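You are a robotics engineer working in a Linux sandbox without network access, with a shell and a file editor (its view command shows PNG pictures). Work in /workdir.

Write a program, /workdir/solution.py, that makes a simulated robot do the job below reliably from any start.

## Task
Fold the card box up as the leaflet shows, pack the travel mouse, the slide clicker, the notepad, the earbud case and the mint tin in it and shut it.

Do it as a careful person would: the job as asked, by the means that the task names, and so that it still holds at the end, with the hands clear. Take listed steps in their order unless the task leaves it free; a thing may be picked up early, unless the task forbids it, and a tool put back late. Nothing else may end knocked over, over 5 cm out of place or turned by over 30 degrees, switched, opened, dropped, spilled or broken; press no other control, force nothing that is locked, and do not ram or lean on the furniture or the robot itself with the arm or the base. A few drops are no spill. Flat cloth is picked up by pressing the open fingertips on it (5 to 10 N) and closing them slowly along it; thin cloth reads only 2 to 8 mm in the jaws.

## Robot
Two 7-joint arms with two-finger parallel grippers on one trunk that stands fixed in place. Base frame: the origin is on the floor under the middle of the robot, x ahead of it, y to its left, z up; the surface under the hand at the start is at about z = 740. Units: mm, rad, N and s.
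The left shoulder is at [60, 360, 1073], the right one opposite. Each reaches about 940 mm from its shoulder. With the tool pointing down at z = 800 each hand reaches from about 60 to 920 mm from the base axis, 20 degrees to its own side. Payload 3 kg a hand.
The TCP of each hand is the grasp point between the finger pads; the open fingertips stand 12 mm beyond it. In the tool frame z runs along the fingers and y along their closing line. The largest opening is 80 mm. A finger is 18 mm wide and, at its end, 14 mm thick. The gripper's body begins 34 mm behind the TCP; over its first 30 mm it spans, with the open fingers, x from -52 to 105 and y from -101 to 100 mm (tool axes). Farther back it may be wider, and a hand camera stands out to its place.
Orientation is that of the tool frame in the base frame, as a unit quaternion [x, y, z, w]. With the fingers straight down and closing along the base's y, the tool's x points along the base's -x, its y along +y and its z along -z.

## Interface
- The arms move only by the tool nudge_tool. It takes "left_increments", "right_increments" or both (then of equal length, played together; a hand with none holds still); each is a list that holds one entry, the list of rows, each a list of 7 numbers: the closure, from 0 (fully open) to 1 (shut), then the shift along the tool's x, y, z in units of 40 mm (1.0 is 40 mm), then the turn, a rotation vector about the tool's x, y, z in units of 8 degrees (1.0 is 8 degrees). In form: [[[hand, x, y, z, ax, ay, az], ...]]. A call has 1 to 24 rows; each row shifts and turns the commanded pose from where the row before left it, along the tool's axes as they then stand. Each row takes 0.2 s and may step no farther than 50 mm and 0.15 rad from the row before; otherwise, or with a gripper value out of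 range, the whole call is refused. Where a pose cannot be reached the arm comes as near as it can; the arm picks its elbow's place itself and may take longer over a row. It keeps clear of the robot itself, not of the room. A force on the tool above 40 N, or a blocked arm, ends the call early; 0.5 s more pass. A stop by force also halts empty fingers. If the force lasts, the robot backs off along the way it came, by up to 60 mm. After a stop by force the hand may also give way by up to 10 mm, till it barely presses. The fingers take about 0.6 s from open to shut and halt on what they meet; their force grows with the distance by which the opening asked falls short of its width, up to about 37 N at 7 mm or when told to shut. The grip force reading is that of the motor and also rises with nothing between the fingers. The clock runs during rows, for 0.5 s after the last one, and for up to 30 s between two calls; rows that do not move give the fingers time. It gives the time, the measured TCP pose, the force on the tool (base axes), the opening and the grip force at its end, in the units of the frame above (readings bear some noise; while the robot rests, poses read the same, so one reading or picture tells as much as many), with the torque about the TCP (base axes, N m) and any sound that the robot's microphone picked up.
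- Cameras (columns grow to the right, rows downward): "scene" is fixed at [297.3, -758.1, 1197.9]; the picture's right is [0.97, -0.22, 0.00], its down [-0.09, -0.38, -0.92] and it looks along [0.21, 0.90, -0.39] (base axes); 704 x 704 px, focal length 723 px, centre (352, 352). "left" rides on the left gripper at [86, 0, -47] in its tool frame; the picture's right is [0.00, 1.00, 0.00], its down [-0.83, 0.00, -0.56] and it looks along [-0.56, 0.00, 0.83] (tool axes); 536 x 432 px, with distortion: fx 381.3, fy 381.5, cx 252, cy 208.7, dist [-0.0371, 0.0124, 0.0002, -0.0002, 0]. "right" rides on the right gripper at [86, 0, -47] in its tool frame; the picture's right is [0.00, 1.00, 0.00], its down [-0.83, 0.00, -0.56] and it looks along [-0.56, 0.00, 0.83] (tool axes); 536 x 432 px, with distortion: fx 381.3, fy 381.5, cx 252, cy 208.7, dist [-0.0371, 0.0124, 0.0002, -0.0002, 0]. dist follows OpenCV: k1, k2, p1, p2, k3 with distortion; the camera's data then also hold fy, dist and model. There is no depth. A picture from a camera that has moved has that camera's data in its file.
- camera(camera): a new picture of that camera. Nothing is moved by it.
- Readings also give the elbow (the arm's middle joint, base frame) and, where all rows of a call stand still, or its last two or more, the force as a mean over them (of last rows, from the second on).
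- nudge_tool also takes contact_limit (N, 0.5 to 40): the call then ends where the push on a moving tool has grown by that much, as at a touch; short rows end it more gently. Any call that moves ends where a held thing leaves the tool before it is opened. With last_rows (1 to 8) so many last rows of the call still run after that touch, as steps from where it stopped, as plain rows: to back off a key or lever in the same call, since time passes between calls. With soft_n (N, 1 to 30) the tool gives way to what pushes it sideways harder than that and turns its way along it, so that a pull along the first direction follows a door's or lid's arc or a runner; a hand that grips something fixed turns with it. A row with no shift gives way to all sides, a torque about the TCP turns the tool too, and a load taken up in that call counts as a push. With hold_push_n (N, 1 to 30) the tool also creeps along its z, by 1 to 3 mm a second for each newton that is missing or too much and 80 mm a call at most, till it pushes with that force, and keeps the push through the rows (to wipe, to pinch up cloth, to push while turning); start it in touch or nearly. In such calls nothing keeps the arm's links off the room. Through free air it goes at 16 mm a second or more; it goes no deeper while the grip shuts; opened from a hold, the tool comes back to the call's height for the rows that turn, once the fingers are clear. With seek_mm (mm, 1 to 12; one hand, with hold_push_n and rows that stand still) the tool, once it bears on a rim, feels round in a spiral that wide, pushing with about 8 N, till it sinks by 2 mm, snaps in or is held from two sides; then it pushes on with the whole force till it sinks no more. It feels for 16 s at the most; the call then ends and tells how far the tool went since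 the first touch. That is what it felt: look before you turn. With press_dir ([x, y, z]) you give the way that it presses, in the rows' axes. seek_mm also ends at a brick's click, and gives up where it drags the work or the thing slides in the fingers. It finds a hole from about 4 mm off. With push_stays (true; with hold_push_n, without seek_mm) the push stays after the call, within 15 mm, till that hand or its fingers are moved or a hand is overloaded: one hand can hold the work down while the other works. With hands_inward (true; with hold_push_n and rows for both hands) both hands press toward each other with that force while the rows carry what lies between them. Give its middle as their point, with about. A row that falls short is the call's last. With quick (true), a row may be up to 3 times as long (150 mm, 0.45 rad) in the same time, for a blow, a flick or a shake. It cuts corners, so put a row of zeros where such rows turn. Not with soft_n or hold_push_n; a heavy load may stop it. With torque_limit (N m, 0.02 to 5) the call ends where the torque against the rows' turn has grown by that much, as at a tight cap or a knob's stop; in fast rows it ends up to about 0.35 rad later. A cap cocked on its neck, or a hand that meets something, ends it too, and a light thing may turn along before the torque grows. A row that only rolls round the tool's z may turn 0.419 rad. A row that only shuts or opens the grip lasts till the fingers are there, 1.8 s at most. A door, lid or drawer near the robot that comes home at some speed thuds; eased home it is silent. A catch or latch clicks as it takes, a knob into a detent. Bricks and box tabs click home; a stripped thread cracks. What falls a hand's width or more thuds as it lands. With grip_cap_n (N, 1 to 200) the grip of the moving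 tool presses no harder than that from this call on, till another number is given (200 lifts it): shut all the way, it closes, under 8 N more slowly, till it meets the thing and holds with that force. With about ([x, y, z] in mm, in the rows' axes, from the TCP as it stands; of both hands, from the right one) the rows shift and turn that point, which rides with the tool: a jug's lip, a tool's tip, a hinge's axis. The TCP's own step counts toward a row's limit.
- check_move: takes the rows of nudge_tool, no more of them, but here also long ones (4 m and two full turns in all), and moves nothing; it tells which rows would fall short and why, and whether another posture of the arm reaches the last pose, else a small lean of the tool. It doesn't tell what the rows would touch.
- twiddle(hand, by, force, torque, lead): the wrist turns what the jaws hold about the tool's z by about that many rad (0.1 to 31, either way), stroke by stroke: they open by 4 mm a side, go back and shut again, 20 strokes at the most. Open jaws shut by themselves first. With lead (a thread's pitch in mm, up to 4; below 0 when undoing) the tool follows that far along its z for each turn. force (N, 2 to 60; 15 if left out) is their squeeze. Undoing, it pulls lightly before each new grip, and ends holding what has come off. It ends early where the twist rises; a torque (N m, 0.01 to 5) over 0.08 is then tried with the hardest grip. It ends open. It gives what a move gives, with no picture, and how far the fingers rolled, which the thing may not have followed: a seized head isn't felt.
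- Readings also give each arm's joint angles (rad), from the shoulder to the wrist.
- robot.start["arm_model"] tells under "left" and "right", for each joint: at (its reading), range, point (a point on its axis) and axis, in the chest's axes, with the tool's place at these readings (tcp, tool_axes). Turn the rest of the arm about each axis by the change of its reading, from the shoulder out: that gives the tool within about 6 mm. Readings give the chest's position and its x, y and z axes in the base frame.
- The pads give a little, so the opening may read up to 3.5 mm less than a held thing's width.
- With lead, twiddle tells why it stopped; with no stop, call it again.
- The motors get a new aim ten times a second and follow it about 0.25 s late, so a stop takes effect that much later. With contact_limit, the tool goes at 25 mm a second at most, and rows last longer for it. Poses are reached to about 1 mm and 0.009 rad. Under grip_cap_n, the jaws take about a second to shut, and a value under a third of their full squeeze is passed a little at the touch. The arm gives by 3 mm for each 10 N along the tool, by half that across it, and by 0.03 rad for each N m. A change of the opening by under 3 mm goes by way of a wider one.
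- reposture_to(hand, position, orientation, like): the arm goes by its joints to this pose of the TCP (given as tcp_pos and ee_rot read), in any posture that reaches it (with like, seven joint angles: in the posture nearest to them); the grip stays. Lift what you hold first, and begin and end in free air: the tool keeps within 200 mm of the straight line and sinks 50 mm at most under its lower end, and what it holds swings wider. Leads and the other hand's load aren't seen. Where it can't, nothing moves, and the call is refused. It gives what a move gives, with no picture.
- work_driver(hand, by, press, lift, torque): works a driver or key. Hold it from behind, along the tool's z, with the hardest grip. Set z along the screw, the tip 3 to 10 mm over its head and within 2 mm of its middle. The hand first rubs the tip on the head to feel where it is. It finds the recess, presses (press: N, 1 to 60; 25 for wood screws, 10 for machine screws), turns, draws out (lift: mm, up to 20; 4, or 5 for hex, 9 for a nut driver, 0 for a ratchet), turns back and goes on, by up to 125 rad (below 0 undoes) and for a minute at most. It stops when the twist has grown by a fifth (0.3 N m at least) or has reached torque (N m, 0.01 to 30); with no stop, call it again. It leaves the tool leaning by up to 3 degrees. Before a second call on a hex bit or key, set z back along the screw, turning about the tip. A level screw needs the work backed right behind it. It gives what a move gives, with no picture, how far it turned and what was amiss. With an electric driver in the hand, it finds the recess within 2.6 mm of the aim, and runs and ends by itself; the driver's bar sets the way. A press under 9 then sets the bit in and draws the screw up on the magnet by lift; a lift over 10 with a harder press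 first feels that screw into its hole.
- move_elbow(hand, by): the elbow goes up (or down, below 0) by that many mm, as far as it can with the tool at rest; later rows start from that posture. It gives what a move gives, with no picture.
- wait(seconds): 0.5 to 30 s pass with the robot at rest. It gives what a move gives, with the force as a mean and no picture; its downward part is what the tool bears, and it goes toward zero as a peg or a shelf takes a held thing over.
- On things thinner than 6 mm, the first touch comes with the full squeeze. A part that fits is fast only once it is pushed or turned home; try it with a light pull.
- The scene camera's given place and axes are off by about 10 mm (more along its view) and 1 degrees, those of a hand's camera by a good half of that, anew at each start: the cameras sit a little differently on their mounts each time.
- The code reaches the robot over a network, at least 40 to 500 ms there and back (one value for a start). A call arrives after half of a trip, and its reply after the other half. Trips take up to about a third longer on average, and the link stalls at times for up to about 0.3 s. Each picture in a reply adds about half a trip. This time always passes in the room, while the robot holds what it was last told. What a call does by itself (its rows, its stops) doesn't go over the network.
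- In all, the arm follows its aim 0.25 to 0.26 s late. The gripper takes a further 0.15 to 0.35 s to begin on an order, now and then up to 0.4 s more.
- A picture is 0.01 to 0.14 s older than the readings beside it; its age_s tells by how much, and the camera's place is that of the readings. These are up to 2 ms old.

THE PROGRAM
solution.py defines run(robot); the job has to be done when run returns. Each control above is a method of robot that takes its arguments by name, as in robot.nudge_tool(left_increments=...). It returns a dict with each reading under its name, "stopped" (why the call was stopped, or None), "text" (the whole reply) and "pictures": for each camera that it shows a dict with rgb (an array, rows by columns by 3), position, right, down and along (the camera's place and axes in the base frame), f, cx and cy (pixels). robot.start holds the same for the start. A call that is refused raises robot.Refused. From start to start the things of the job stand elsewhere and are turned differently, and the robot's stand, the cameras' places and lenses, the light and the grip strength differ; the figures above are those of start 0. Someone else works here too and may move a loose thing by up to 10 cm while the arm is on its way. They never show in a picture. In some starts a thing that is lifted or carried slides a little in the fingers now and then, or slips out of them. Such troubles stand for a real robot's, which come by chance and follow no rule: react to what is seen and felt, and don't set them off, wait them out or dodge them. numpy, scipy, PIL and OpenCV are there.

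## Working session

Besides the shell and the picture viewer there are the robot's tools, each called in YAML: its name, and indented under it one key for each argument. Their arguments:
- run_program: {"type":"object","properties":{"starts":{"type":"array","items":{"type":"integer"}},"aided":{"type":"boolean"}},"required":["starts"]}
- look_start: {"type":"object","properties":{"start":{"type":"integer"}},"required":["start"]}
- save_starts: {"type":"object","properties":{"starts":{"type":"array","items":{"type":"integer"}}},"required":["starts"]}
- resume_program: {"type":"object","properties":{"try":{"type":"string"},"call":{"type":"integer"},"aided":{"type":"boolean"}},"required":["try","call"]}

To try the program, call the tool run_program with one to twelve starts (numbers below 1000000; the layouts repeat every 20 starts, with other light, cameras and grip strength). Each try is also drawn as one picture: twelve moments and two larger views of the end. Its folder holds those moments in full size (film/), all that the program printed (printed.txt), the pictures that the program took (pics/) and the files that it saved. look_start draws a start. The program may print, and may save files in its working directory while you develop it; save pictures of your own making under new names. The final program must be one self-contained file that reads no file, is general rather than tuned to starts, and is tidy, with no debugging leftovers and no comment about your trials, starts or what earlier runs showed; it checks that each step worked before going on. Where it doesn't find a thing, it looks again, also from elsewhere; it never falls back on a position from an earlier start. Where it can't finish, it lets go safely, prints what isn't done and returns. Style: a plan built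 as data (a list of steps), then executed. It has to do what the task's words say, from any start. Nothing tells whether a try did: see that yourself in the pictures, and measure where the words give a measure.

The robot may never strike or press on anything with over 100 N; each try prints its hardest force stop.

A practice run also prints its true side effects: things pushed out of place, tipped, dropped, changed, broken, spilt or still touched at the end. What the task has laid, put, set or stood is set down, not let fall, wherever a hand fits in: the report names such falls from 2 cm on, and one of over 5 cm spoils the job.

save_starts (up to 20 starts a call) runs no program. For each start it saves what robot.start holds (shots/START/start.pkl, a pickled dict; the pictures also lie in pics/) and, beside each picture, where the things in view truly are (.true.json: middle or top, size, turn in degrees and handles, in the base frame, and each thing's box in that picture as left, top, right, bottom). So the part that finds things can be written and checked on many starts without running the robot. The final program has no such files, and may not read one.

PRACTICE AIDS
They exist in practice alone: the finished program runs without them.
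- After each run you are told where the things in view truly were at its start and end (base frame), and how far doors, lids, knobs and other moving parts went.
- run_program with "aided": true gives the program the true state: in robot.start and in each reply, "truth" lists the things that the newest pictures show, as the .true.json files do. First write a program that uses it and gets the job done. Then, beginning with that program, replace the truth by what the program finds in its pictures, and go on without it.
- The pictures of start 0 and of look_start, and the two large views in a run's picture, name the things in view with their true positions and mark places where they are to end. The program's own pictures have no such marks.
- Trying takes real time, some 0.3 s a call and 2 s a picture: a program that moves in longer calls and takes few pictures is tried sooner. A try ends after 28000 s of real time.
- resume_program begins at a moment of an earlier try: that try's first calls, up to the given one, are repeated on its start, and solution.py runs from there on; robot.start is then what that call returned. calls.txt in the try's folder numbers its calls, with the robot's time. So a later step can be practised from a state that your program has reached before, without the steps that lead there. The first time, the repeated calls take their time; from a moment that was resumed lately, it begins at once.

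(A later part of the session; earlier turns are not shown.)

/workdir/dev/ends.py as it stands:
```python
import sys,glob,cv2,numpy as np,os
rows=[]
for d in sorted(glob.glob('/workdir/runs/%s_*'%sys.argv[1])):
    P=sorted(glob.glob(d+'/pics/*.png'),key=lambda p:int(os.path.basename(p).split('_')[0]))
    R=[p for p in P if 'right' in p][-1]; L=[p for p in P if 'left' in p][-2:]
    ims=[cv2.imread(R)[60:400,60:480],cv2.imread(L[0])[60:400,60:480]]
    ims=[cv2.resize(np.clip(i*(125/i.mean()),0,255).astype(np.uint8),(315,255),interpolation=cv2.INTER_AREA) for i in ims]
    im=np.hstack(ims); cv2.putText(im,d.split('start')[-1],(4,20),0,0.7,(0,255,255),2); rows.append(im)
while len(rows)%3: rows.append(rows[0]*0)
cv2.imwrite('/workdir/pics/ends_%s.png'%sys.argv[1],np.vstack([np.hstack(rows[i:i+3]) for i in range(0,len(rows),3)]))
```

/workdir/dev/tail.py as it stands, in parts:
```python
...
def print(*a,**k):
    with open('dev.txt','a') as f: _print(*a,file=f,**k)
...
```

View /workdir/pics/ends_086.png

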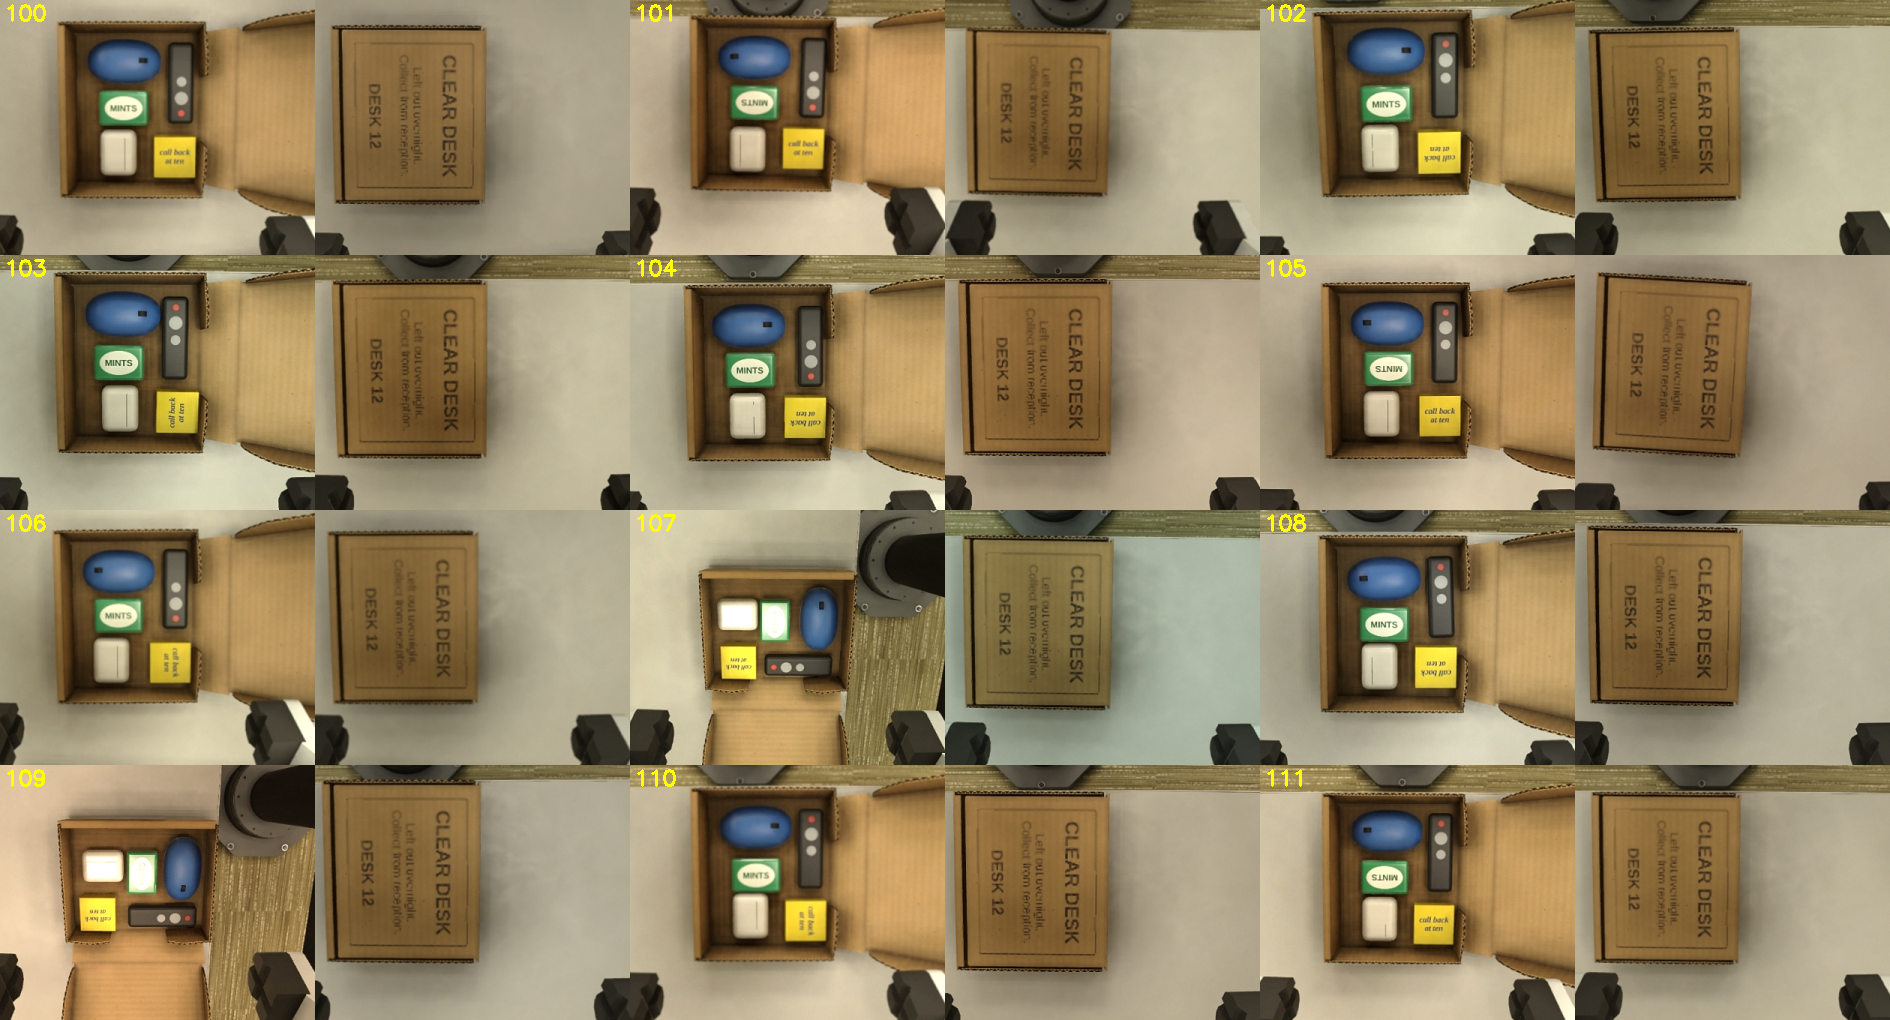

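run_program:
  starts: [112,113,114,115,116,117,118,119]
  aided: false

```text
start 112: the program ran to its end; ended at 1426 s after 686 calls; force stops 1, the hardest at 42 N; side effects: none; picture: runs/087_start112/film.png
truly, at the start (base frame, mm): card box middle [441.0, 241.0, 741.0], turned 15.0 degrees; travel mouse middle [337.0, -82.0, 754.0], turned -136.0 degrees; card box inside top [441.0, 243.0, 743.0], turned 15.0 degrees; slide clicker middle [501.0, -197.0, 749.0], turned -113.0 degrees; notepad middle [504.0, 13.0, 750.0], turned 161.0 degrees; earbud case middle [408.0, 13.0, 751.0], turned 2.0 degrees; mint tin middle [294.0, 25.0, 749.0], turned -91.0 degrees; card box right back ear middle [531.0, 374.0, 741.0], turned to 0.0 degrees (shut 90.0, open 0.0); card box right side middle [559.0, 272.0, 741.0], turned to 0.0 degrees (shut 90.0, open 0.0); card box back wall middle [414.0, 344.0, 741.0], turned to -0.0 degrees (shut 90.0, open 0.0); green bag roll middle [545.0, -275.0, 822.0], turned -90.0 degrees; card box right lid wing middle [495.0, 473.0, 741.0], turned to 0.0 degrees (shut 90.0, open 0.0); card box lid middle [389.0, 441.0, 741.0], turned to 0.0 degrees (shut 90.0, open 0.0); card box right front ear middle [586.0, 168.0, 741.0], turned to -0.0 degrees (shut 90.0, open 0.0); black bag roll middle [450.0, -275.0, 822.0], turned -90.0 degrees; box leaflet middle [719.0, 137.0, 873.0], turned -97.0 degrees
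truly, at the end (base frame, mm): card box middle [398.0, 203.0, 741.0], turned 0.0 degrees; blue bag roll middle [355.0, -275.0, 822.0], turned -90.0 degrees; black bag roll middle [450.0, -275.0, 822.0], turned -90.0 degrees; green bag roll middle [545.0, -275.0, 822.0], turned -90.0 degrees; rod middle [450.0, -364.0, 760.0], turned -90.0 degrees; rod middle [450.0, -404.0, 760.0], turned -90.0 degrees; rod rest middle [450.0, -405.0, 751.0], turned 0.0 degrees; rod middle [450.0, -444.0, 760.0], turned -90.0 degrees; card box back wall middle [398.0, 286.0, 766.0], turned to 87.4 degrees (shut 90.0, open 0.0); card box lid middle [398.0, 210.0, 791.0], turned to 92.0 degrees (shut 90.0, open 0.0); card box right side middle [495.0, 203.0, 766.0], turned to 89.2 degrees (shut 90.0, open 0.0); card box left lid wing middle [306.0, 207.0, 772.0], turned to 90.6 degrees (shut 90.0, open 0.0); card box left side middle [301.0, 203.0, 766.0], turned to 89.2 degrees (shut 90.0, open 0.0); dispenser base middle [460.0, -620.0, 752.0], turned -90.0 degrees
truly, parts that move: card box right back ear turns from 90 (shut) to 0 (open) degrees: 0 at the start, -30.5 to 148.1 on the way, 89.4 at the end; card box right side turns from 90 (shut) to 0 (open) degrees: 0 at the start, 0 to 149 on the way, 89.2 at the end; card box back wall turns from 90 (shut) to 0 (open) degrees: -0 at the start, -1.5 to 90.5 on the way, 87.4 at the end; card box right lid wing turns from 90 (shut) to 0 (open) degrees: 0 at the start, 0 to 156 on the way, 91.3 at the end; card box lid turns from 90 (shut) to 0 (open) degrees: 0 at the start, -3.6 to 92.1 on the way, 92 at the end; card box right front ear turns from 90 (shut) to 0 (open) degrees: -0 at the start, -30 to 149.9 on the way, 89.6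 at the end; card box front wall turns from 90 (shut) to 0 (open) degrees: -0 at the start, -1 to 90.7 on the way, 89.5 at the end; card box left side turns from 90 (shut) to 0 (open) degrees: 0 at the start, 0 to 144.7 on the way, 89.2 at the end
raise the far side: the far side is not between the fingers
raise the far side: the far side is not between the fingers
set the far side square: the far side stands at only 27 degrees
raise the front wall: a pose is out of reach
shut the lid: stopped in row 3 (left hand): the force on the tool passed its limit at 42 N (the readings are from after the stop); the commanded pose is now the measured one
The box is packed and shut.

start 113: the program ran to its end; ended at 1395 s after 638 calls; force stops 0; side effects: none; picture: runs/087_start113/film.png
truly, at the start (base frame, mm): card box middle [496.0, 119.0, 741.0], turned 9.0 degrees; travel mouse middle [451.0, -145.0, 754.0], turned 162.0 degrees; card box inside top [496.0, 121.0, 743.0], turned 9.0 degrees; slide clicker middle [652.0, -142.0, 749.0], turned 141.0 degrees; notepad middle [425.0, -290.0, 750.0], turned -103.0 degrees; earbud case middle [611.0, -246.0, 751.0], turned 17.0 degrees; mint tin middle [754.0, -143.0, 749.0], turned 5.0 degrees; black bag roll middle [550.0, -375.0, 822.0], turned -90.0 degrees; green bag roll middle [645.0, -375.0, 822.0], turned -90.0 degrees; blue bag roll middle [455.0, -375.0, 822.0], turned -90.0 degrees; rod middle [550.0, -463.0, 760.0], turned -90.0 degrees; rod middle [550.0, -503.0, 760.0], turned -90.0 degrees; rod rest middle [550.0, -505.0, 751.0], turned 0.0 degrees; card box front wall middle [513.0, 14.0, 741.0], turned to -0.0 degrees (shut 90.0, open 0.0); card box wall top middle [517.0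, -13.0, 741.0], turned to -0.0 degrees (shut 90.0, open 0.0); card box left side middle [377.0, 100.0, 741.0], turned to 0.0 degrees (shut 90.0, open 0.0)
truly, at the end (base frame, mm): card box middle [464.0, 47.0, 741.0], turned -1.0 degrees; blue bag roll middle [455.0, -375.0, 822.0], turned -90.0 degrees; black bag roll middle [550.0, -375.0, 822.0], turned -90.0 degrees; green bag roll middle [645.0, -375.0, 822.0], turned -90.0 degrees; card box wall top middle [463.0, -31.0, 791.0], turned to 88.9 degrees (shut 90.0, open 0.0); card box front wall middle [463.0, -35.0, 766.0], turned to 89.5 degrees (shut 90.0, open 0.0); card box inner wall middle [463.0, -28.0, 767.0], turned to 91.6 degrees (shut 90.0, open 0.0); card box lid flap middle [463.0, -23.0, 771.0], turned to 85.8 degrees (shut 90.0, open 0.0); rod middle [550.0, -463.0, 760.0], turned -90.0 degrees; rod middle [550.0, -503.0, 760.0], turned -90.0 degrees; rod rest middle [550.0, -505.0, 751.0], turned 0.0 degrees; card box lid middle [464.0, 54.0, 791.0], turned to 92.4 degrees (shut 90.0, open 0.0); card box left lid wing middle [373.0, 52.0, 772.0], turned to 92.7 degrees (shut 90.0, open 0.0); rod middle [550.0, -543.0, 760.0], turned -90.0 degrees; card box left side middle [367.0, 49.0, 766.0], turned to 89.2 degrees (shut 90.0, open 0.0); card box right side middle [561.0, 46.0, 766.0], turned to 89.2 degrees (shut 90.0, open 0.0)
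truly, parts that move: card box front wall turns from 90 (shut) to 0 (open) degrees: -0 at the start, -1.1 to 92.2 on the way, 89.5 at the end; card box wall top turns from 90 (shut) to 0 (open) degrees: -0 at the start, -0.1 to 88.9 on the way, 88.9 at the end; card box left side turns from 90 (shut) to 0 (open) degrees: 0 at the start, 0 to 143.4 on the way, 89.2 at the end; card box left front ear turns from 90 (shut) to 0 (open) degrees: -0 at the start, -15.9 to 148.2 on the way, 89.6 at the end; card box inner wall turns from 90 (shut) to 0 (open) degrees: 0 at the start, 0 to 122.8 on the way, 91.6 at the end; card box back wall turns from 90 (shut) to 0 (open) degrees: -0 at the start, -2.8 to 90.5 on the way, 87.4 at the end; card box right side turns from 90 (shut) to 0 (open) degrees: 0 at the start, 0 to 143.4 on the way, 89.2 at the end; card box right front ear turns from 90 (shut) to 0 (open) degrees: -0 at the start, -15.6 to 148.7 on the way, 89.6 at the end
set the near wing square: the near wing stands at only 87 degrees
pack the mint tin: the mint tin has slipped from the jaws
The box is packed and shut.

start 114: the program ran to its end; ended at 1517 s after 637 calls; force stops 0; side effects: none; picture: runs/087_start114/film.png
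truly, at the start (base frame, mm): card box middle [583.0, 60.0, 741.0], turned 7.0 degrees; travel mouse middle [521.0, -212.0, 754.0], turned -141.0 degrees; card box inside top [582.0, 62.0, 743.0], turned 7.0 degrees; slide clicker middle [639.0, -374.0, 749.0], turned 56.0 degrees; notepad middle [619.0, -259.0, 750.0], turned 112.0 degrees; earbud case middle [711.0, -278.0, 751.0], turned -41.0 degrees; mint tin middle [721.0, -149.0, 749.0], turned -3.0 degrees; blue bag roll middle [555.0, -475.0, 822.0], turned -90.0 degrees; black bag roll middle [650.0, -475.0, 822.0], turned -90.0 degrees; green bag roll middle [745.0, -475.0, 822.0], turned -90.0 degrees; card box back wall middle [569.0, 166.0, 741.0], turned to -0.0 degrees (shut 90.0, open 0.0); card box left side middle [462.0, 45.0, 741.0], turned to 0.0 degrees (shut 90.0, open 0.0); card box left back ear middle [449.0, 150.0, 741.0], turned to 0.0 degrees (shut 90.0, open 0.0); card box lid middle [557.0, 266.0, 741.0], turned to 0.0 degrees (shut 90.0, open 0.0); card box front wall middle [596.0, -45.0, 741.0], turned to -0.0 degrees (shut 90.0, open 0.0); card box right side middle [703.0, 76.0, 741.0], turned to 0.0 degrees (shut 90.0, open 0.0)
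truly, at the end (base frame, mm): card box middle [562.0, 17.0, 741.0], turned 0.0 degrees; travel mouse middle [504.0, 7.0, 757.0], turned -179.0 degrees; blue bag roll middle [555.0, -475.0, 822.0], turned -90.0 degrees; card box wall top middle [562.0, -61.0, 791.0], turned to 88.4 degrees (shut 90.0, open 0.0); card box front wall middle [562.0, -65.0, 766.0], turned to 89.5 degrees (shut 90.0, open 0.0); card box lid flap middle [562.0, -53.0, 772.0], turned to 86.2 degrees (shut 90.0, open 0.0); card box inner wall middle [562.0, -58.0, 767.0], turned to 92.1 degrees (shut 90.0, open 0.0); black bag roll middle [650.0, -475.0, 822.0], turned -90.0 degrees; card box left lid wing middle [471.0, 21.0, 772.0], turned to 93.2 degrees (shut 90.0, open 0.0); card box left side middle [465.0, 17.0, 766.0], turned to 89.2 degrees (shut 90.0, open 0.0); card box lid middle [562.0, 24.0, 791.0], turned to 92.1 degrees (shut 90.0, open 0.0); green bag roll middle [745.0, -475.0, 822.0], turned -90.0 degrees
truly, parts that move: card box back wall turns from 90 (shut) to 0 (open) degrees: -0 at the start, -0.9 to 90.5 on the way, 87.4 at the end; card box left side turns from 90 (shut) to 0 (open) degrees: 0 at the start, 0 to 146.6 on the way, 89.2 at the end; card box left back ear turns from 90 (shut) to 0 (open) degrees: 0 at the start, -9 to 150.7 on the way, 89.4 at the end; card box lid turns from 90 (shut) to 0 (open) degrees: 0 at the start, -3.6 to 92.1 on the way, 92.1 at the end; card box front wall turns from 90 (shut) to 0 (open) degrees: -0 at the start, -2.1 to 90.9 on the way, 89.5 at the end; card box right side turns from 90 (shut) to 0 (open) degrees: 0 at the start, 0 to 145.4 on the way, 89.2 at the end; card box right back ear turns from 90 (shut) to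 0 (open) degrees: 0 at the start, -21 to 148.8 on the way, 89.4 at the end; card box left lid wing turns from 90 (shut) to 0 (open) degrees: 0 at the start, 0 to 157.3 on the way, 93.2 at the end
raise the near side: the near side is not between the fingers
set the near side square: the near side stands at only 75 degrees
set the near wing square: the near wing stands at only 85 degrees
The box is packed and shut.

start 115: the program ran to its end; ended at 1307 s after 579 calls; force stops 1, the hardest at 40 N; side effects: none; picture: runs/087_start115/film.png
truly, at the start (base frame, mm): card box middle [450.0, 193.0, 741.0], turned 10.0 degrees; travel mouse middle [331.0, -285.0, 754.0], turned 55.0 degrees; card box inside top [450.0, 195.0, 743.0], turned 10.0 degrees; slide clicker middle [513.0, -99.0, 749.0], turned -111.0 degrees; notepad middle [592.0, -241.0, 750.0], turned -42.0 degrees; earbud case middle [409.0, -185.0, 751.0], turned -112.0 degrees; mint tin middle [505.0, -188.0, 749.0], turned 70.0 degrees; green bag roll middle [545.0, -375.0, 822.0], turned -90.0 degrees; box leaflet middle [718.0, 141.0, 873.0], turned -92.0 degrees; black bag roll middle [450.0, -375.0, 822.0], turned -90.0 degrees; card box right side middle [569.0, 214.0, 741.0], turned to 0.0 degrees (shut 90.0, open 0.0); card box right front ear middle [588.0, 109.0, 741.0], turned to -0.0 degrees (shut 90.0, open 0.0); blue bag roll middle [355.0, -375.0, 822.0], turned -90.0 degrees; card box right back ear middle [551.0, 319.0, 741.0], turned to 0.0 degrees (shut 90.0, open 0.0); card box front wall middle [469.0, 89.0, 741.0], turned to -0.0 degrees (shut 90.0, open 0.0); card box wall top middle [474.0, 61.0, 741.0], turned to -0.0 degrees (shut 90.0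, open 0.0)
truly, at the end (base frame, mm): card box middle [399.0, 76.0, 741.0], turned -1.0 degrees; blue bag roll middle [355.0, -375.0, 822.0], turned -90.0 degrees; black bag roll middle [450.0, -375.0, 822.0], turned -90.0 degrees; green bag roll middle [545.0, -375.0, 822.0], turned -90.0 degrees; rod middle [450.0, -464.0, 760.0], turned -90.0 degrees; card box wall top middle [398.0, -2.0, 791.0], turned to 88.6 degrees (shut 90.0, open 0.0); rod middle [450.0, -504.0, 760.0], turned -90.0 degrees; rod rest middle [450.0, -505.0, 751.0], turned 0.0 degrees; card box front wall middle [398.0, -6.0, 766.0], turned to 89.5 degrees (shut 90.0, open 0.0); card box inner wall middle [398.0, 1.0, 767.0], turned to 91.9 degrees (shut 90.0, open 0.0); rod middle [450.0, -544.0, 760.0], turned -90.0 degrees; card box lid middle [399.0, 83.0, 790.0], turned to 92.9 degrees (shut 90.0, open 0.0); card box back wall middle [400.0, 159.0, 766.0], turned to 87.4 degrees (shut 90.0, open 0.0); card box right side middle [496.0, 75.0, 766.0], turned to 89.3 degrees (shut 90.0, open 0.0); card box left lid wing middle [307.0, 82.0, 771.0], turned to 87.9 degrees (shut 90.0, open 0.0); card box left side middle [303.0, 77.0, 766.0], turned to 89.3 degrees (shut 90.0, open 0.0)
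truly, parts that move: card box right side turns from 90 (shut) to 0 (open) degrees: 0 at the start, 0 to 147.2 on the way, 89.3 at the end; card box right front ear turns from 90 (shut) to 0 (open) degrees: -0 at the start, -25.6 to 148.8 on the way, 89.6 at the end; card box right back ear turns from 90 (shut) to 0 (open) degrees: 0 at the start, -26 to 147.2 on the way, 89.4 at the end; card box front wall turns from 90 (shut) to 0 (open) degrees: -0 at the start, -2.1 to 90.9 on the way, 89.5 at the end; card box wall top turns from 90 (shut) to 0 (open) degrees: -0 at the start, -0.2 to 88.6 on the way, 88.6 at the end; card box inner wall turns from 90 (shut) to 0 (open) degrees: -0 at the start, -0 to 123 on the way, 91.9 at the end; card box back wall turns from 90 (shut) to 0 (open) degrees: -0 at the start, -1.1 to 90.5 on the way, 87.4 at the end; card box lid turns from 90 (shut) to 0 (open) degrees: 0 at the start, -3.5 to 93 on the way, 92.9 at the end
turn the far front ear in: stopped in row 1 (left hand): the force on the tool passed its limit at 40 N (the readings are from after the stop); the commanded pose is now the measured one
The box is packed and shut.

start 116: the program ran to its end; ended at 1238 s after 623 calls; force stops 0; side effects: none; picture: runs/087_start116/film.png
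truly, at the start (base frame, mm): card box middle [500.0, 35.0, 741.0], turned 14.0 degrees; travel mouse middle [384.0, -184.0, 754.0], turned 106.0 degrees; card box inside top [499.0, 37.0, 743.0], turned 14.0 degrees; slide clicker middle [512.0, -279.0, 749.0], turned -16.0 degrees; notepad middle [465.0, -393.0, 750.0], turned 174.0 degrees; earbud case middle [385.0, -335.0, 751.0], turned -10.0 degrees; mint tin middle [651.0, -252.0, 749.0], turned 85.0 degrees; box leaflet middle [785.0, 47.0, 873.0], turned -90.0 degrees; card box right front ear middle [643.0, -39.0, 741.0], turned to -0.0 degrees (shut 90.0, open 0.0); blue bag roll middle [405.0, -475.0, 822.0], turned -90.0 degrees; card box right side middle [617.0, 65.0, 741.0], turned to 0.0 degrees (shut 90.0, open 0.0); black bag roll middle [500.0, -475.0, 822.0], turned -90.0 degrees; card box front wall middle [526.0, -68.0, 741.0], turned to -0.0 degrees (shut 90.0, open 0.0); card box wall top middle [533.0, -95.0, 741.0], turned to -0.0 degrees (shut 90.0, open 0.0); card box inner wall middle [539.0, -122.0, 741.0], turned to 0.0 degrees (shut 90.0, open 0.0); green bag roll middle [595.0, -475.0, 822.0], turned -90.0 degrees
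truly, at the end (base frame, mm): card box middle [410.0, -69.0, 741.0], turned -1.0 degrees; card box inside top [410.0, -68.0, 743.0], turned -1.0 degrees; card box wall top middle [409.0, -148.0, 791.0], turned to 88.8 degrees (shut 90.0, open 0.0); card box front wall middle [409.0, -151.0, 766.0], turned to 89.5 degrees (shut 90.0, open 0.0); card box lid flap middle [409.0, -140.0, 770.0], turned to 85.6 degrees (shut 90.0, open 0.0); card box inner wall middle [409.0, -145.0, 767.0], turned to 91.7 degrees (shut 90.0, open 0.0); blue bag roll middle [405.0, -475.0, 822.0], turned -90.0 degrees; black bag roll middle [500.0, -475.0, 822.0], turned -90.0 degrees; card box lid middle [410.0, -62.0, 790.0], turned to 92.6 degrees (shut 90.0, open 0.0); card box left lid wing middle [319.0, -64.0, 772.0], turned to 92.9 degrees (shut 90.0, open 0.0); card box left side middle [313.0, -68.0, 766.0], turned to 89.3 degrees (shut 90.0, open 0.0); card box right side middle [507.0, -70.0, 766.0], turned to 89.3 degrees (shut 90.0, open 0.0); green bag roll middle [595.0, -475.0, 822.0], turned -90.0 degrees; card box back wall middle [411.0, 13.0, 766.0], turned to 87.4 degrees (shut 90.0, open 0.0); rod middle [500.0, -564.0, 760.0], turned -90.0 degrees; rod middle [500.0, -604.0, 760.0], turned -90.0 degrees
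truly, parts that move: card box right front ear turns from 90 (shut) to 0 (open) degrees: -0 at the start, -21.3 to 147.8 on the way, 89.6 at the end; card box right side turns from 90 (shut) to 0 (open) degrees: 0 at the start, 0 to 145.7 on the way, 89.3 at the end; card box front wall turns from 90 (shut) to 0 (open) degrees: -0 at the start, -1.9 to 91.9 on the way, 89.5 at the end; card box wall top turns from 90 (shut) to 0 (open) degrees: -0 at the start, -0 to 88.8 on the way, 88.8 at the end; card box inner wall turns from 90 (shut) to 0 (open) degrees: 0 at the start, -0.1 to 121.4 on the way, 91.7 at the end; card box right back ear turns from 90 (shut) to 0 (open) degrees: 0 at the start, -21.6 to 149.1 on the way, 89.4 at the end; card box back wall turns from 90 (shut) to 0 (open) degrees: -0 at the start, -1.1 to 90.5 on the way, 87.4 at the end; card box left front ear turns from 90 (shut) to 0 (open) degrees: -0 at the start, -25.6 to 147.7 on the way, 89.6 at the end
raise the near side: the near side is not between the fingers
set the near wing square: the near wing stands at only 87 degrees
The box is packed and shut.

start 117: the program ran to its end; ended at 1222 s after 600 calls; force stops 0; side effects: none; picture: runs/087_start117/film.png
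truly, at the start (base frame, mm): card box middle [457.0, 159.0, 741.0], turned -7.0 degrees; travel mouse middle [429.0, -83.0, 754.0], turned -99.0 degrees; card box inside top [457.0, 161.0, 743.0], turned -7.0 degrees; slide clicker middle [423.0, -185.0, 749.0], turned -140.0 degrees; notepad middle [569.0, -290.0, 750.0], turned -67.0 degrees; earbud case middle [399.0, -297.0, 751.0], turned -124.0 degrees; mint tin middle [581.0, -71.0, 749.0], turned 57.0 degrees; black bag roll middle [500.0, -375.0, 822.0], turned -90.0 degrees; green bag roll middle [595.0, -375.0, 822.0], turned -90.0 degrees; blue bag roll middle [405.0, -375.0, 822.0], turned -90.0 degrees; card box right side middle [578.0, 145.0, 741.0], turned to 0.0 degrees (shut 90.0, open 0.0); card box right back ear middle [590.0, 250.0, 741.0], turned to 0.0 degrees (shut 90.0, open 0.0); card box back wall middle [469.0, 265.0, 741.0], turned to -0.0 degrees (shut 90.0, open 0.0); box leaflet middle [766.0, 181.0, 873.0], turned -89.0 degrees; rod middle [500.0, -464.0, 760.0], turned -90.0 degrees; card box front wall middle [445.0, 54.0, 741.0], turned to -0.0 degrees (shut 90.0, open 0.0)
truly, at the end (base frame, mm): card box middle [414.0, 104.0, 741.0], turned -1.0 degrees; blue bag roll middle [405.0, -375.0, 822.0], turned -90.0 degrees; black bag roll middle [500.0, -375.0, 822.0], turned -90.0 degrees; green bag roll middle [595.0, -375.0, 822.0], turned -90.0 degrees; rod middle [500.0, -464.0, 760.0], turned -90.0 degrees; rod middle [500.0, -504.0, 760.0], turned -90.0 degrees; rod rest middle [500.0, -505.0, 751.0], turned 0.0 degrees; card box wall top middle [412.0, 26.0, 791.0], turned to 88.2 degrees (shut 90.0, open 0.0); card box front wall middle [412.0, 22.0, 766.0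], turned to 89.5 degrees (shut 90.0, open 0.0); rod middle [500.0, -544.0, 760.0], turned -90.0 degrees; card box inner wall middle [412.0, 29.0, 767.0], turned to 92.3 degrees (shut 90.0, open 0.0); card box back wall middle [416.0, 187.0, 766.0], turned to 87.3 degrees (shut 90.0, open 0.0); card box left back ear middle [347.0, 184.0, 766.0], turned to 89.4 degrees (shut 90.0, open 0.0); card box lid middle [414.0, 111.0, 791.0], turned to 92.1 degrees (shut 90.0, open 0.0)
truly, parts that move: card box right side turns from 90 (shut) to 0 (open) degrees: 0 at the start, 0 to 145.6 on the way, 89.2 at the end; card box right back ear turns from 90 (shut) to 0 (open) degrees: 0 at the start, -21.5 to 148.9 on the way, 89.4 at the end; card box back wall turns from 90 (shut) to 0 (open) degrees: -0 at the start, -2.8 to 90.5 on the way, 87.3 at the end; card box front wall turns from 90 (shut) to 0 (open) degrees: -0 at the start, -0.4 to 90.7 on the way, 89.5 at the end; card box right front ear turns from 90 (shut) to 0 (open) degrees: -0 at the start, -21.2 to 148.3 on the way, 89.6 at the end; card box wall top turns from 90 (shut) to 0 (open) degrees: -0 at the start, -0.3 to 88.2 on the way, 88.2 at the end; card box left side turns from 90 (shut) to 0 (open) degrees: 0 at the start, 0 to 147.4 on the way, 89.1 at the end; card box lid turns from 90 (shut) to 0 (open) degrees: 0 at the start, -3.5 to 92.2 on the way, 92.1 at the end
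The box is packed and shut.

start 118: the program ran to its end; ended at 1252 s after 630 calls; force stops 0; side effects: none; picture: runs/087_start118/film.png
truly, at the start (base frame, mm): card box middle [594.0, 66.0, 741.0], turned 23.0 degrees; travel mouse middle [533.0, -205.0, 754.0], turned 46.0 degrees; card box inside top [593.0, 68.0, 743.0], turned 23.0 degrees; slide clicker middle [564.0, -334.0, 749.0], turned 49.0 degrees; notepad middle [777.0, -332.0, 750.0], turned -76.0 degrees; earbud case middle [697.0, -255.0, 751.0], turned -102.0 degrees; mint tin middle [780.0, -240.0, 749.0], turned 33.0 degrees; card box left back ear middle [441.0, 116.0, 741.0], turned to 0.0 degrees (shut 90.0, open 0.0); card box left side middle [482.0, 19.0, 741.0], turned to 0.0 degrees (shut 90.0, open 0.0); card box back wall middle [552.0, 164.0, 741.0], turned to 0.0 degrees (shut 90.0, open 0.0); blue bag roll middle [505.0, -475.0, 822.0], turned -90.0 degrees; card box left lid wing middle [409.0, 217.0, 741.0], turned to 0.0 degrees (shut 90.0, open 0.0); card box left front ear middle [524.0, -80.0, 741.0], turned to -0.0 degrees (shut 90.0, open 0.0); card box lid middle [512.0, 257.0, 741.0], turned to 0.0 degrees (shut 90.0, open 0.0); card box front wall middle [635.0, -31.0, 741.0], turned to -0.0 degrees (shut 90.0, open 0.0); black bag roll middle [600.0, -475.0, 822.0], turned -90.0 degrees
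truly, at the end (base frame, mm): card box middle [512.0, -20.0, 741.0], turned 0.0 degrees; travel mouse middle [453.0, -36.0, 757.0], turned -1.0 degrees; blue bag roll middle [505.0, -475.0, 822.0], turned -90.0 degrees; card box wall top middle [512.0, -98.0, 791.0], turned to 88.4 degrees (shut 90.0, open 0.0); card box front wall middle [512.0, -101.0, 766.0], turned to 89.5 degrees (shut 90.0, open 0.0); card box lid flap middle [512.0, -90.0, 772.0], turned to 86.2 degrees (shut 90.0, open 0.0); card box inner wall middle [512.0, -95.0, 767.0], turned to 92.1 degrees (shut 90.0, open 0.0); black bag roll middle [600.0, -475.0, 822.0], turned -90.0 degrees; card box left lid wing middle [421.0, -15.0, 772.0], turned to 91.7 degrees (shut 90.0, open 0.0); card box left side middle [415.0, -19.0, 766.0], turned to 89.2 degrees (shut 90.0, open 0.0); card box lid middle [512.0, -12.0, 791.0], turned to 92.0 degrees (shut 90.0, open 0.0); card box right side middle [609.0, -20.0, 766.0], turned to 89.2 degrees (shut 90.0, open 0.0); green bag roll middle [695.0, -475.0, 822.0], turned -90.0 degrees; card box back wall middle [513.0, 63.0, 766.0], turned to 87.4 degrees (shut 90.0, open 0.0); rod middle [600.0, -563.0, 760.0], turned -90.0 degrees
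truly, parts that move: card box left back ear turns from 90 (shut) to 0 (open) degrees: 0 at the start, -7.2 to 148.5 on the way, 89.4 at the end; card box left side turns from 90 (shut) to 0 (open) degrees: 0 at the start, 0 to 145.5 on the way, 89.2 at the end; card box back wall turns from 90 (shut) to 0 (open) degrees: 0 at the start, -1 to 90.5 on the way, 87.4 at the end; card box left lid wing turns from 90 (shut) to 0 (open) degrees: 0 at the start, 0 to 154.6 on the way, 91.7 at the end; card box left front ear turns from 90 (shut) to 0 (open) degrees: -0 at the start, -21.1 to 148.3 on the way, 89.6 at the end; card box lid turns from 90 (shut) to 0 (open) degrees: 0 at the start, -3.6 to 92.1 on the way, 92 at the end; card box front wall turns from 90 (shut) to 0 (open) degrees: -0 at the start, -0.7 to 93.9 on the way, 89.5 at the end; card box wall top turns from 90 (shut) to 0 (open) degrees: 0 at the start, -0.1 to 88.4 on the way, 88.4 at the end
raise the far side: the far side is not between the fingers
set the near wing square: the near wing stands at only 88 degrees
pack the notepad: the notepad has slipped from the jaws
The box is packed and shut.

start 119: the program ran to its end; ended at 1243 s after 598 calls; force stops 2, the hardest at 40 N; side effects: none; picture: runs/087_start119/film.png
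truly, at the start (base frame, mm): card box middle [559.0, 243.0, 741.0], turned 26.0 degrees; travel mouse middle [569.0, -60.0, 754.0], turned 80.0 degrees; card box inside top [558.0, 245.0, 743.0], turned 26.0 degrees; slide clicker middle [474.0, -163.0, 749.0], turned -38.0 degrees; notepad middle [668.0, -252.0, 750.0], turned 77.0 degrees; earbud case middle [718.0, -104.0, 751.0], turned -127.0 degrees; mint tin middle [622.0, -161.0, 749.0], turned -145.0 degrees; blue bag roll middle [505.0, -325.0, 822.0], turned -90.0 degrees; black bag roll middle [600.0, -325.0, 822.0], turned -90.0 degrees; green bag roll middle [695.0, -325.0, 822.0], turned -90.0 degrees; card box left side middle [450.0, 190.0, 741.0], turned to 0.0 degrees (shut 90.0, open 0.0); rod middle [600.0, -413.0, 760.0], turned -90.0 degrees; card box left back ear middle [404.0, 285.0, 741.0], turned to 0.0 degrees (shut 90.0, open 0.0); card box back wall middle [512.0, 339.0, 741.0], turned to -0.0 degrees (shut 90.0, open 0.0); rod middle [600.0, -453.0, 760.0], turned -90.0 degrees; rod rest middle [600.0, -455.0, 751.0], turned 0.0 degrees
truly, at the end (base frame, mm): card box middle [507.0, 98.0, 741.0], turned 0.0 degrees; blue bag roll middle [505.0, -325.0, 822.0], turned -90.0 degrees; black bag roll middle [600.0, -325.0, 822.0], turned -90.0 degrees; rod middle [600.0, -413.0, 760.0], turned -90.0 degrees; green bag roll middle [695.0, -325.0, 822.0], turned -90.0 degrees; rod middle [600.0, -453.0, 760.0], turned -90.0 degrees; rod rest middle [600.0, -455.0, 751.0], turned 0.0 degrees; card box wall top middle [507.0, 19.0, 791.0], turned to 88.5 degrees (shut 90.0, open 0.0); rod middle [600.0, -493.0, 760.0], turned -90.0 degrees; card box front wall middle [507.0,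 16.0, 766.0], turned to 89.5 degrees (shut 90.0, open 0.0); card box inner wall middle [507.0, 22.0, 767.0], turned to 92.0 degrees (shut 90.0, open 0.0); card box left back ear middle [438.0, 176.0, 766.0], turned to 89.4 degrees (shut 90.0, open 0.0); card box back wall middle [507.0, 180.0, 766.0], turned to 87.4 degrees (shut 90.0, open 0.0); card box left side middle [411.0, 97.0, 766.0], turned to 89.2 degrees (shut 90.0, open 0.0); card box left lid wing middle [416.0, 101.0, 772.0], turned to 92.9 degrees (shut 90.0, open 0.0)
truly, parts that move: card box left side turns from 90 (shut) to 0 (open) degrees: 0 at the start, 0 to 144 on the way, 89.2 at the end; card box left back ear turns from 90 (shut) to 0 (open) degrees: 0 at the start, -4.1 to 149.4 on the way, 89.4 at the end; card box back wall turns from 90 (shut) to 0 (open) degrees: -0 at the start, -2.8 to 90.5 on the way, 87.4 at the end; card box left front ear turns from 90 (shut) to 0 (open) degrees: -0 at the start, -17.2 to 149.2 on the way, 89.6 at the end; card box left lid wing turns from 90 (shut) to 0 (open) degrees: 0 at the start, 0 to 156.7 on the way, 92.9 at the end; card box front wall turns from 90 (shut) to 0 (open) degrees: -0 at the start, -3.1 to 90.8 on the way, 89.5 at the end; card box lid turns from 90 (shut) to 0 (open) degrees: 0 at the start, -3.8 to 92.7 on the way, 92.6 at the end; card box wall top turns from 90 (shut) to 0 (open) degrees: -0 at the start, -0.2 to 88.5 on the way, 88.5 at the end
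set the near wing square: the near wing stands at only 88 degrees
The box is packed and shut.
```

```bash
cd /workdir; python3 dev/ends.py 087; cat > dev/unused.py <<'EOF'
import ast,re,sys
s=open('/workdir/solution.py').read(); t=ast.parse(s)
names=set()
for n in ast.walk(t):
    if isinstance(n,(ast.FunctionDef,ast.ClassDef)): names.add(n.name)
    if isinstance(n,ast.Name) and isinstance(n.ctx,ast.Store): names.add(n.id)
    if isinstance(n,ast.alias): names.add(n.asname or n.name)
    if isinstance(n,ast.Attribute) and isinstance(n.ctx,ast.Store): names.add(n.attr)
print('once only:',[n for n in names if len(re.findall(r'\b%s\b'%n,s))<2])
for f in ast.walk(t):
    if isinstance(f,ast.FunctionDef):
        loads={n.id for n in ast.walk(f) if isinstance(n,ast.Name) and isinstance(n.ctx,ast.Load)}
        st={n.id for n in ast.walk(f) if isinstance(n,ast.Name) and isinstance(n.ctx,ast.Store)}|{a.arg for a in f.args.args}
        u=st-loads-{'_','self'}
        if u: print(f.name,u)
print('lines',s.count('\n'),'longest',sorted(map(len,s.split('\n')))[-8:], 'over130',sum(len(l)>130 for l in s.split('\n')))
print(re.findall(r'.*(?:open\(|truth|pickle|debug|TODO|print\().*',s))
EOF
python3 dev/unused.py; ls pics | grep -i leaf
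```

```text
once only: ['__getitem__', '__setitem__']
faces {'eye'}
lines 1892 longest [132, 132, 135, 136, 137, 138, 140, 167] over130 9
['def footprint(solid, scale=1.0):', '    points = [footprint(solid, scale) for other, solid in job.things.items() if other != name for scale in (1, 0.6, 0.2)]', '    points += [footprint(roll) - UP * depth for roll in job.rolls for depth in range(0, 151, 25)]', '    behind = start + way * (np.min((frame.local(footprint(solid)) - start) @ way) - FINGER) + UP * GRIP_HEIGHT', '    X, Y, _ = job.box.frame.local(footprint(solid)).T', "            print(f'{PLAN[index].title}: {hitch}')", "    print('Not done: ' + '; '.join(step.title for step in undone) if undone else 'The box is packed and shut.')"]
leaf.png
leafall.png
```

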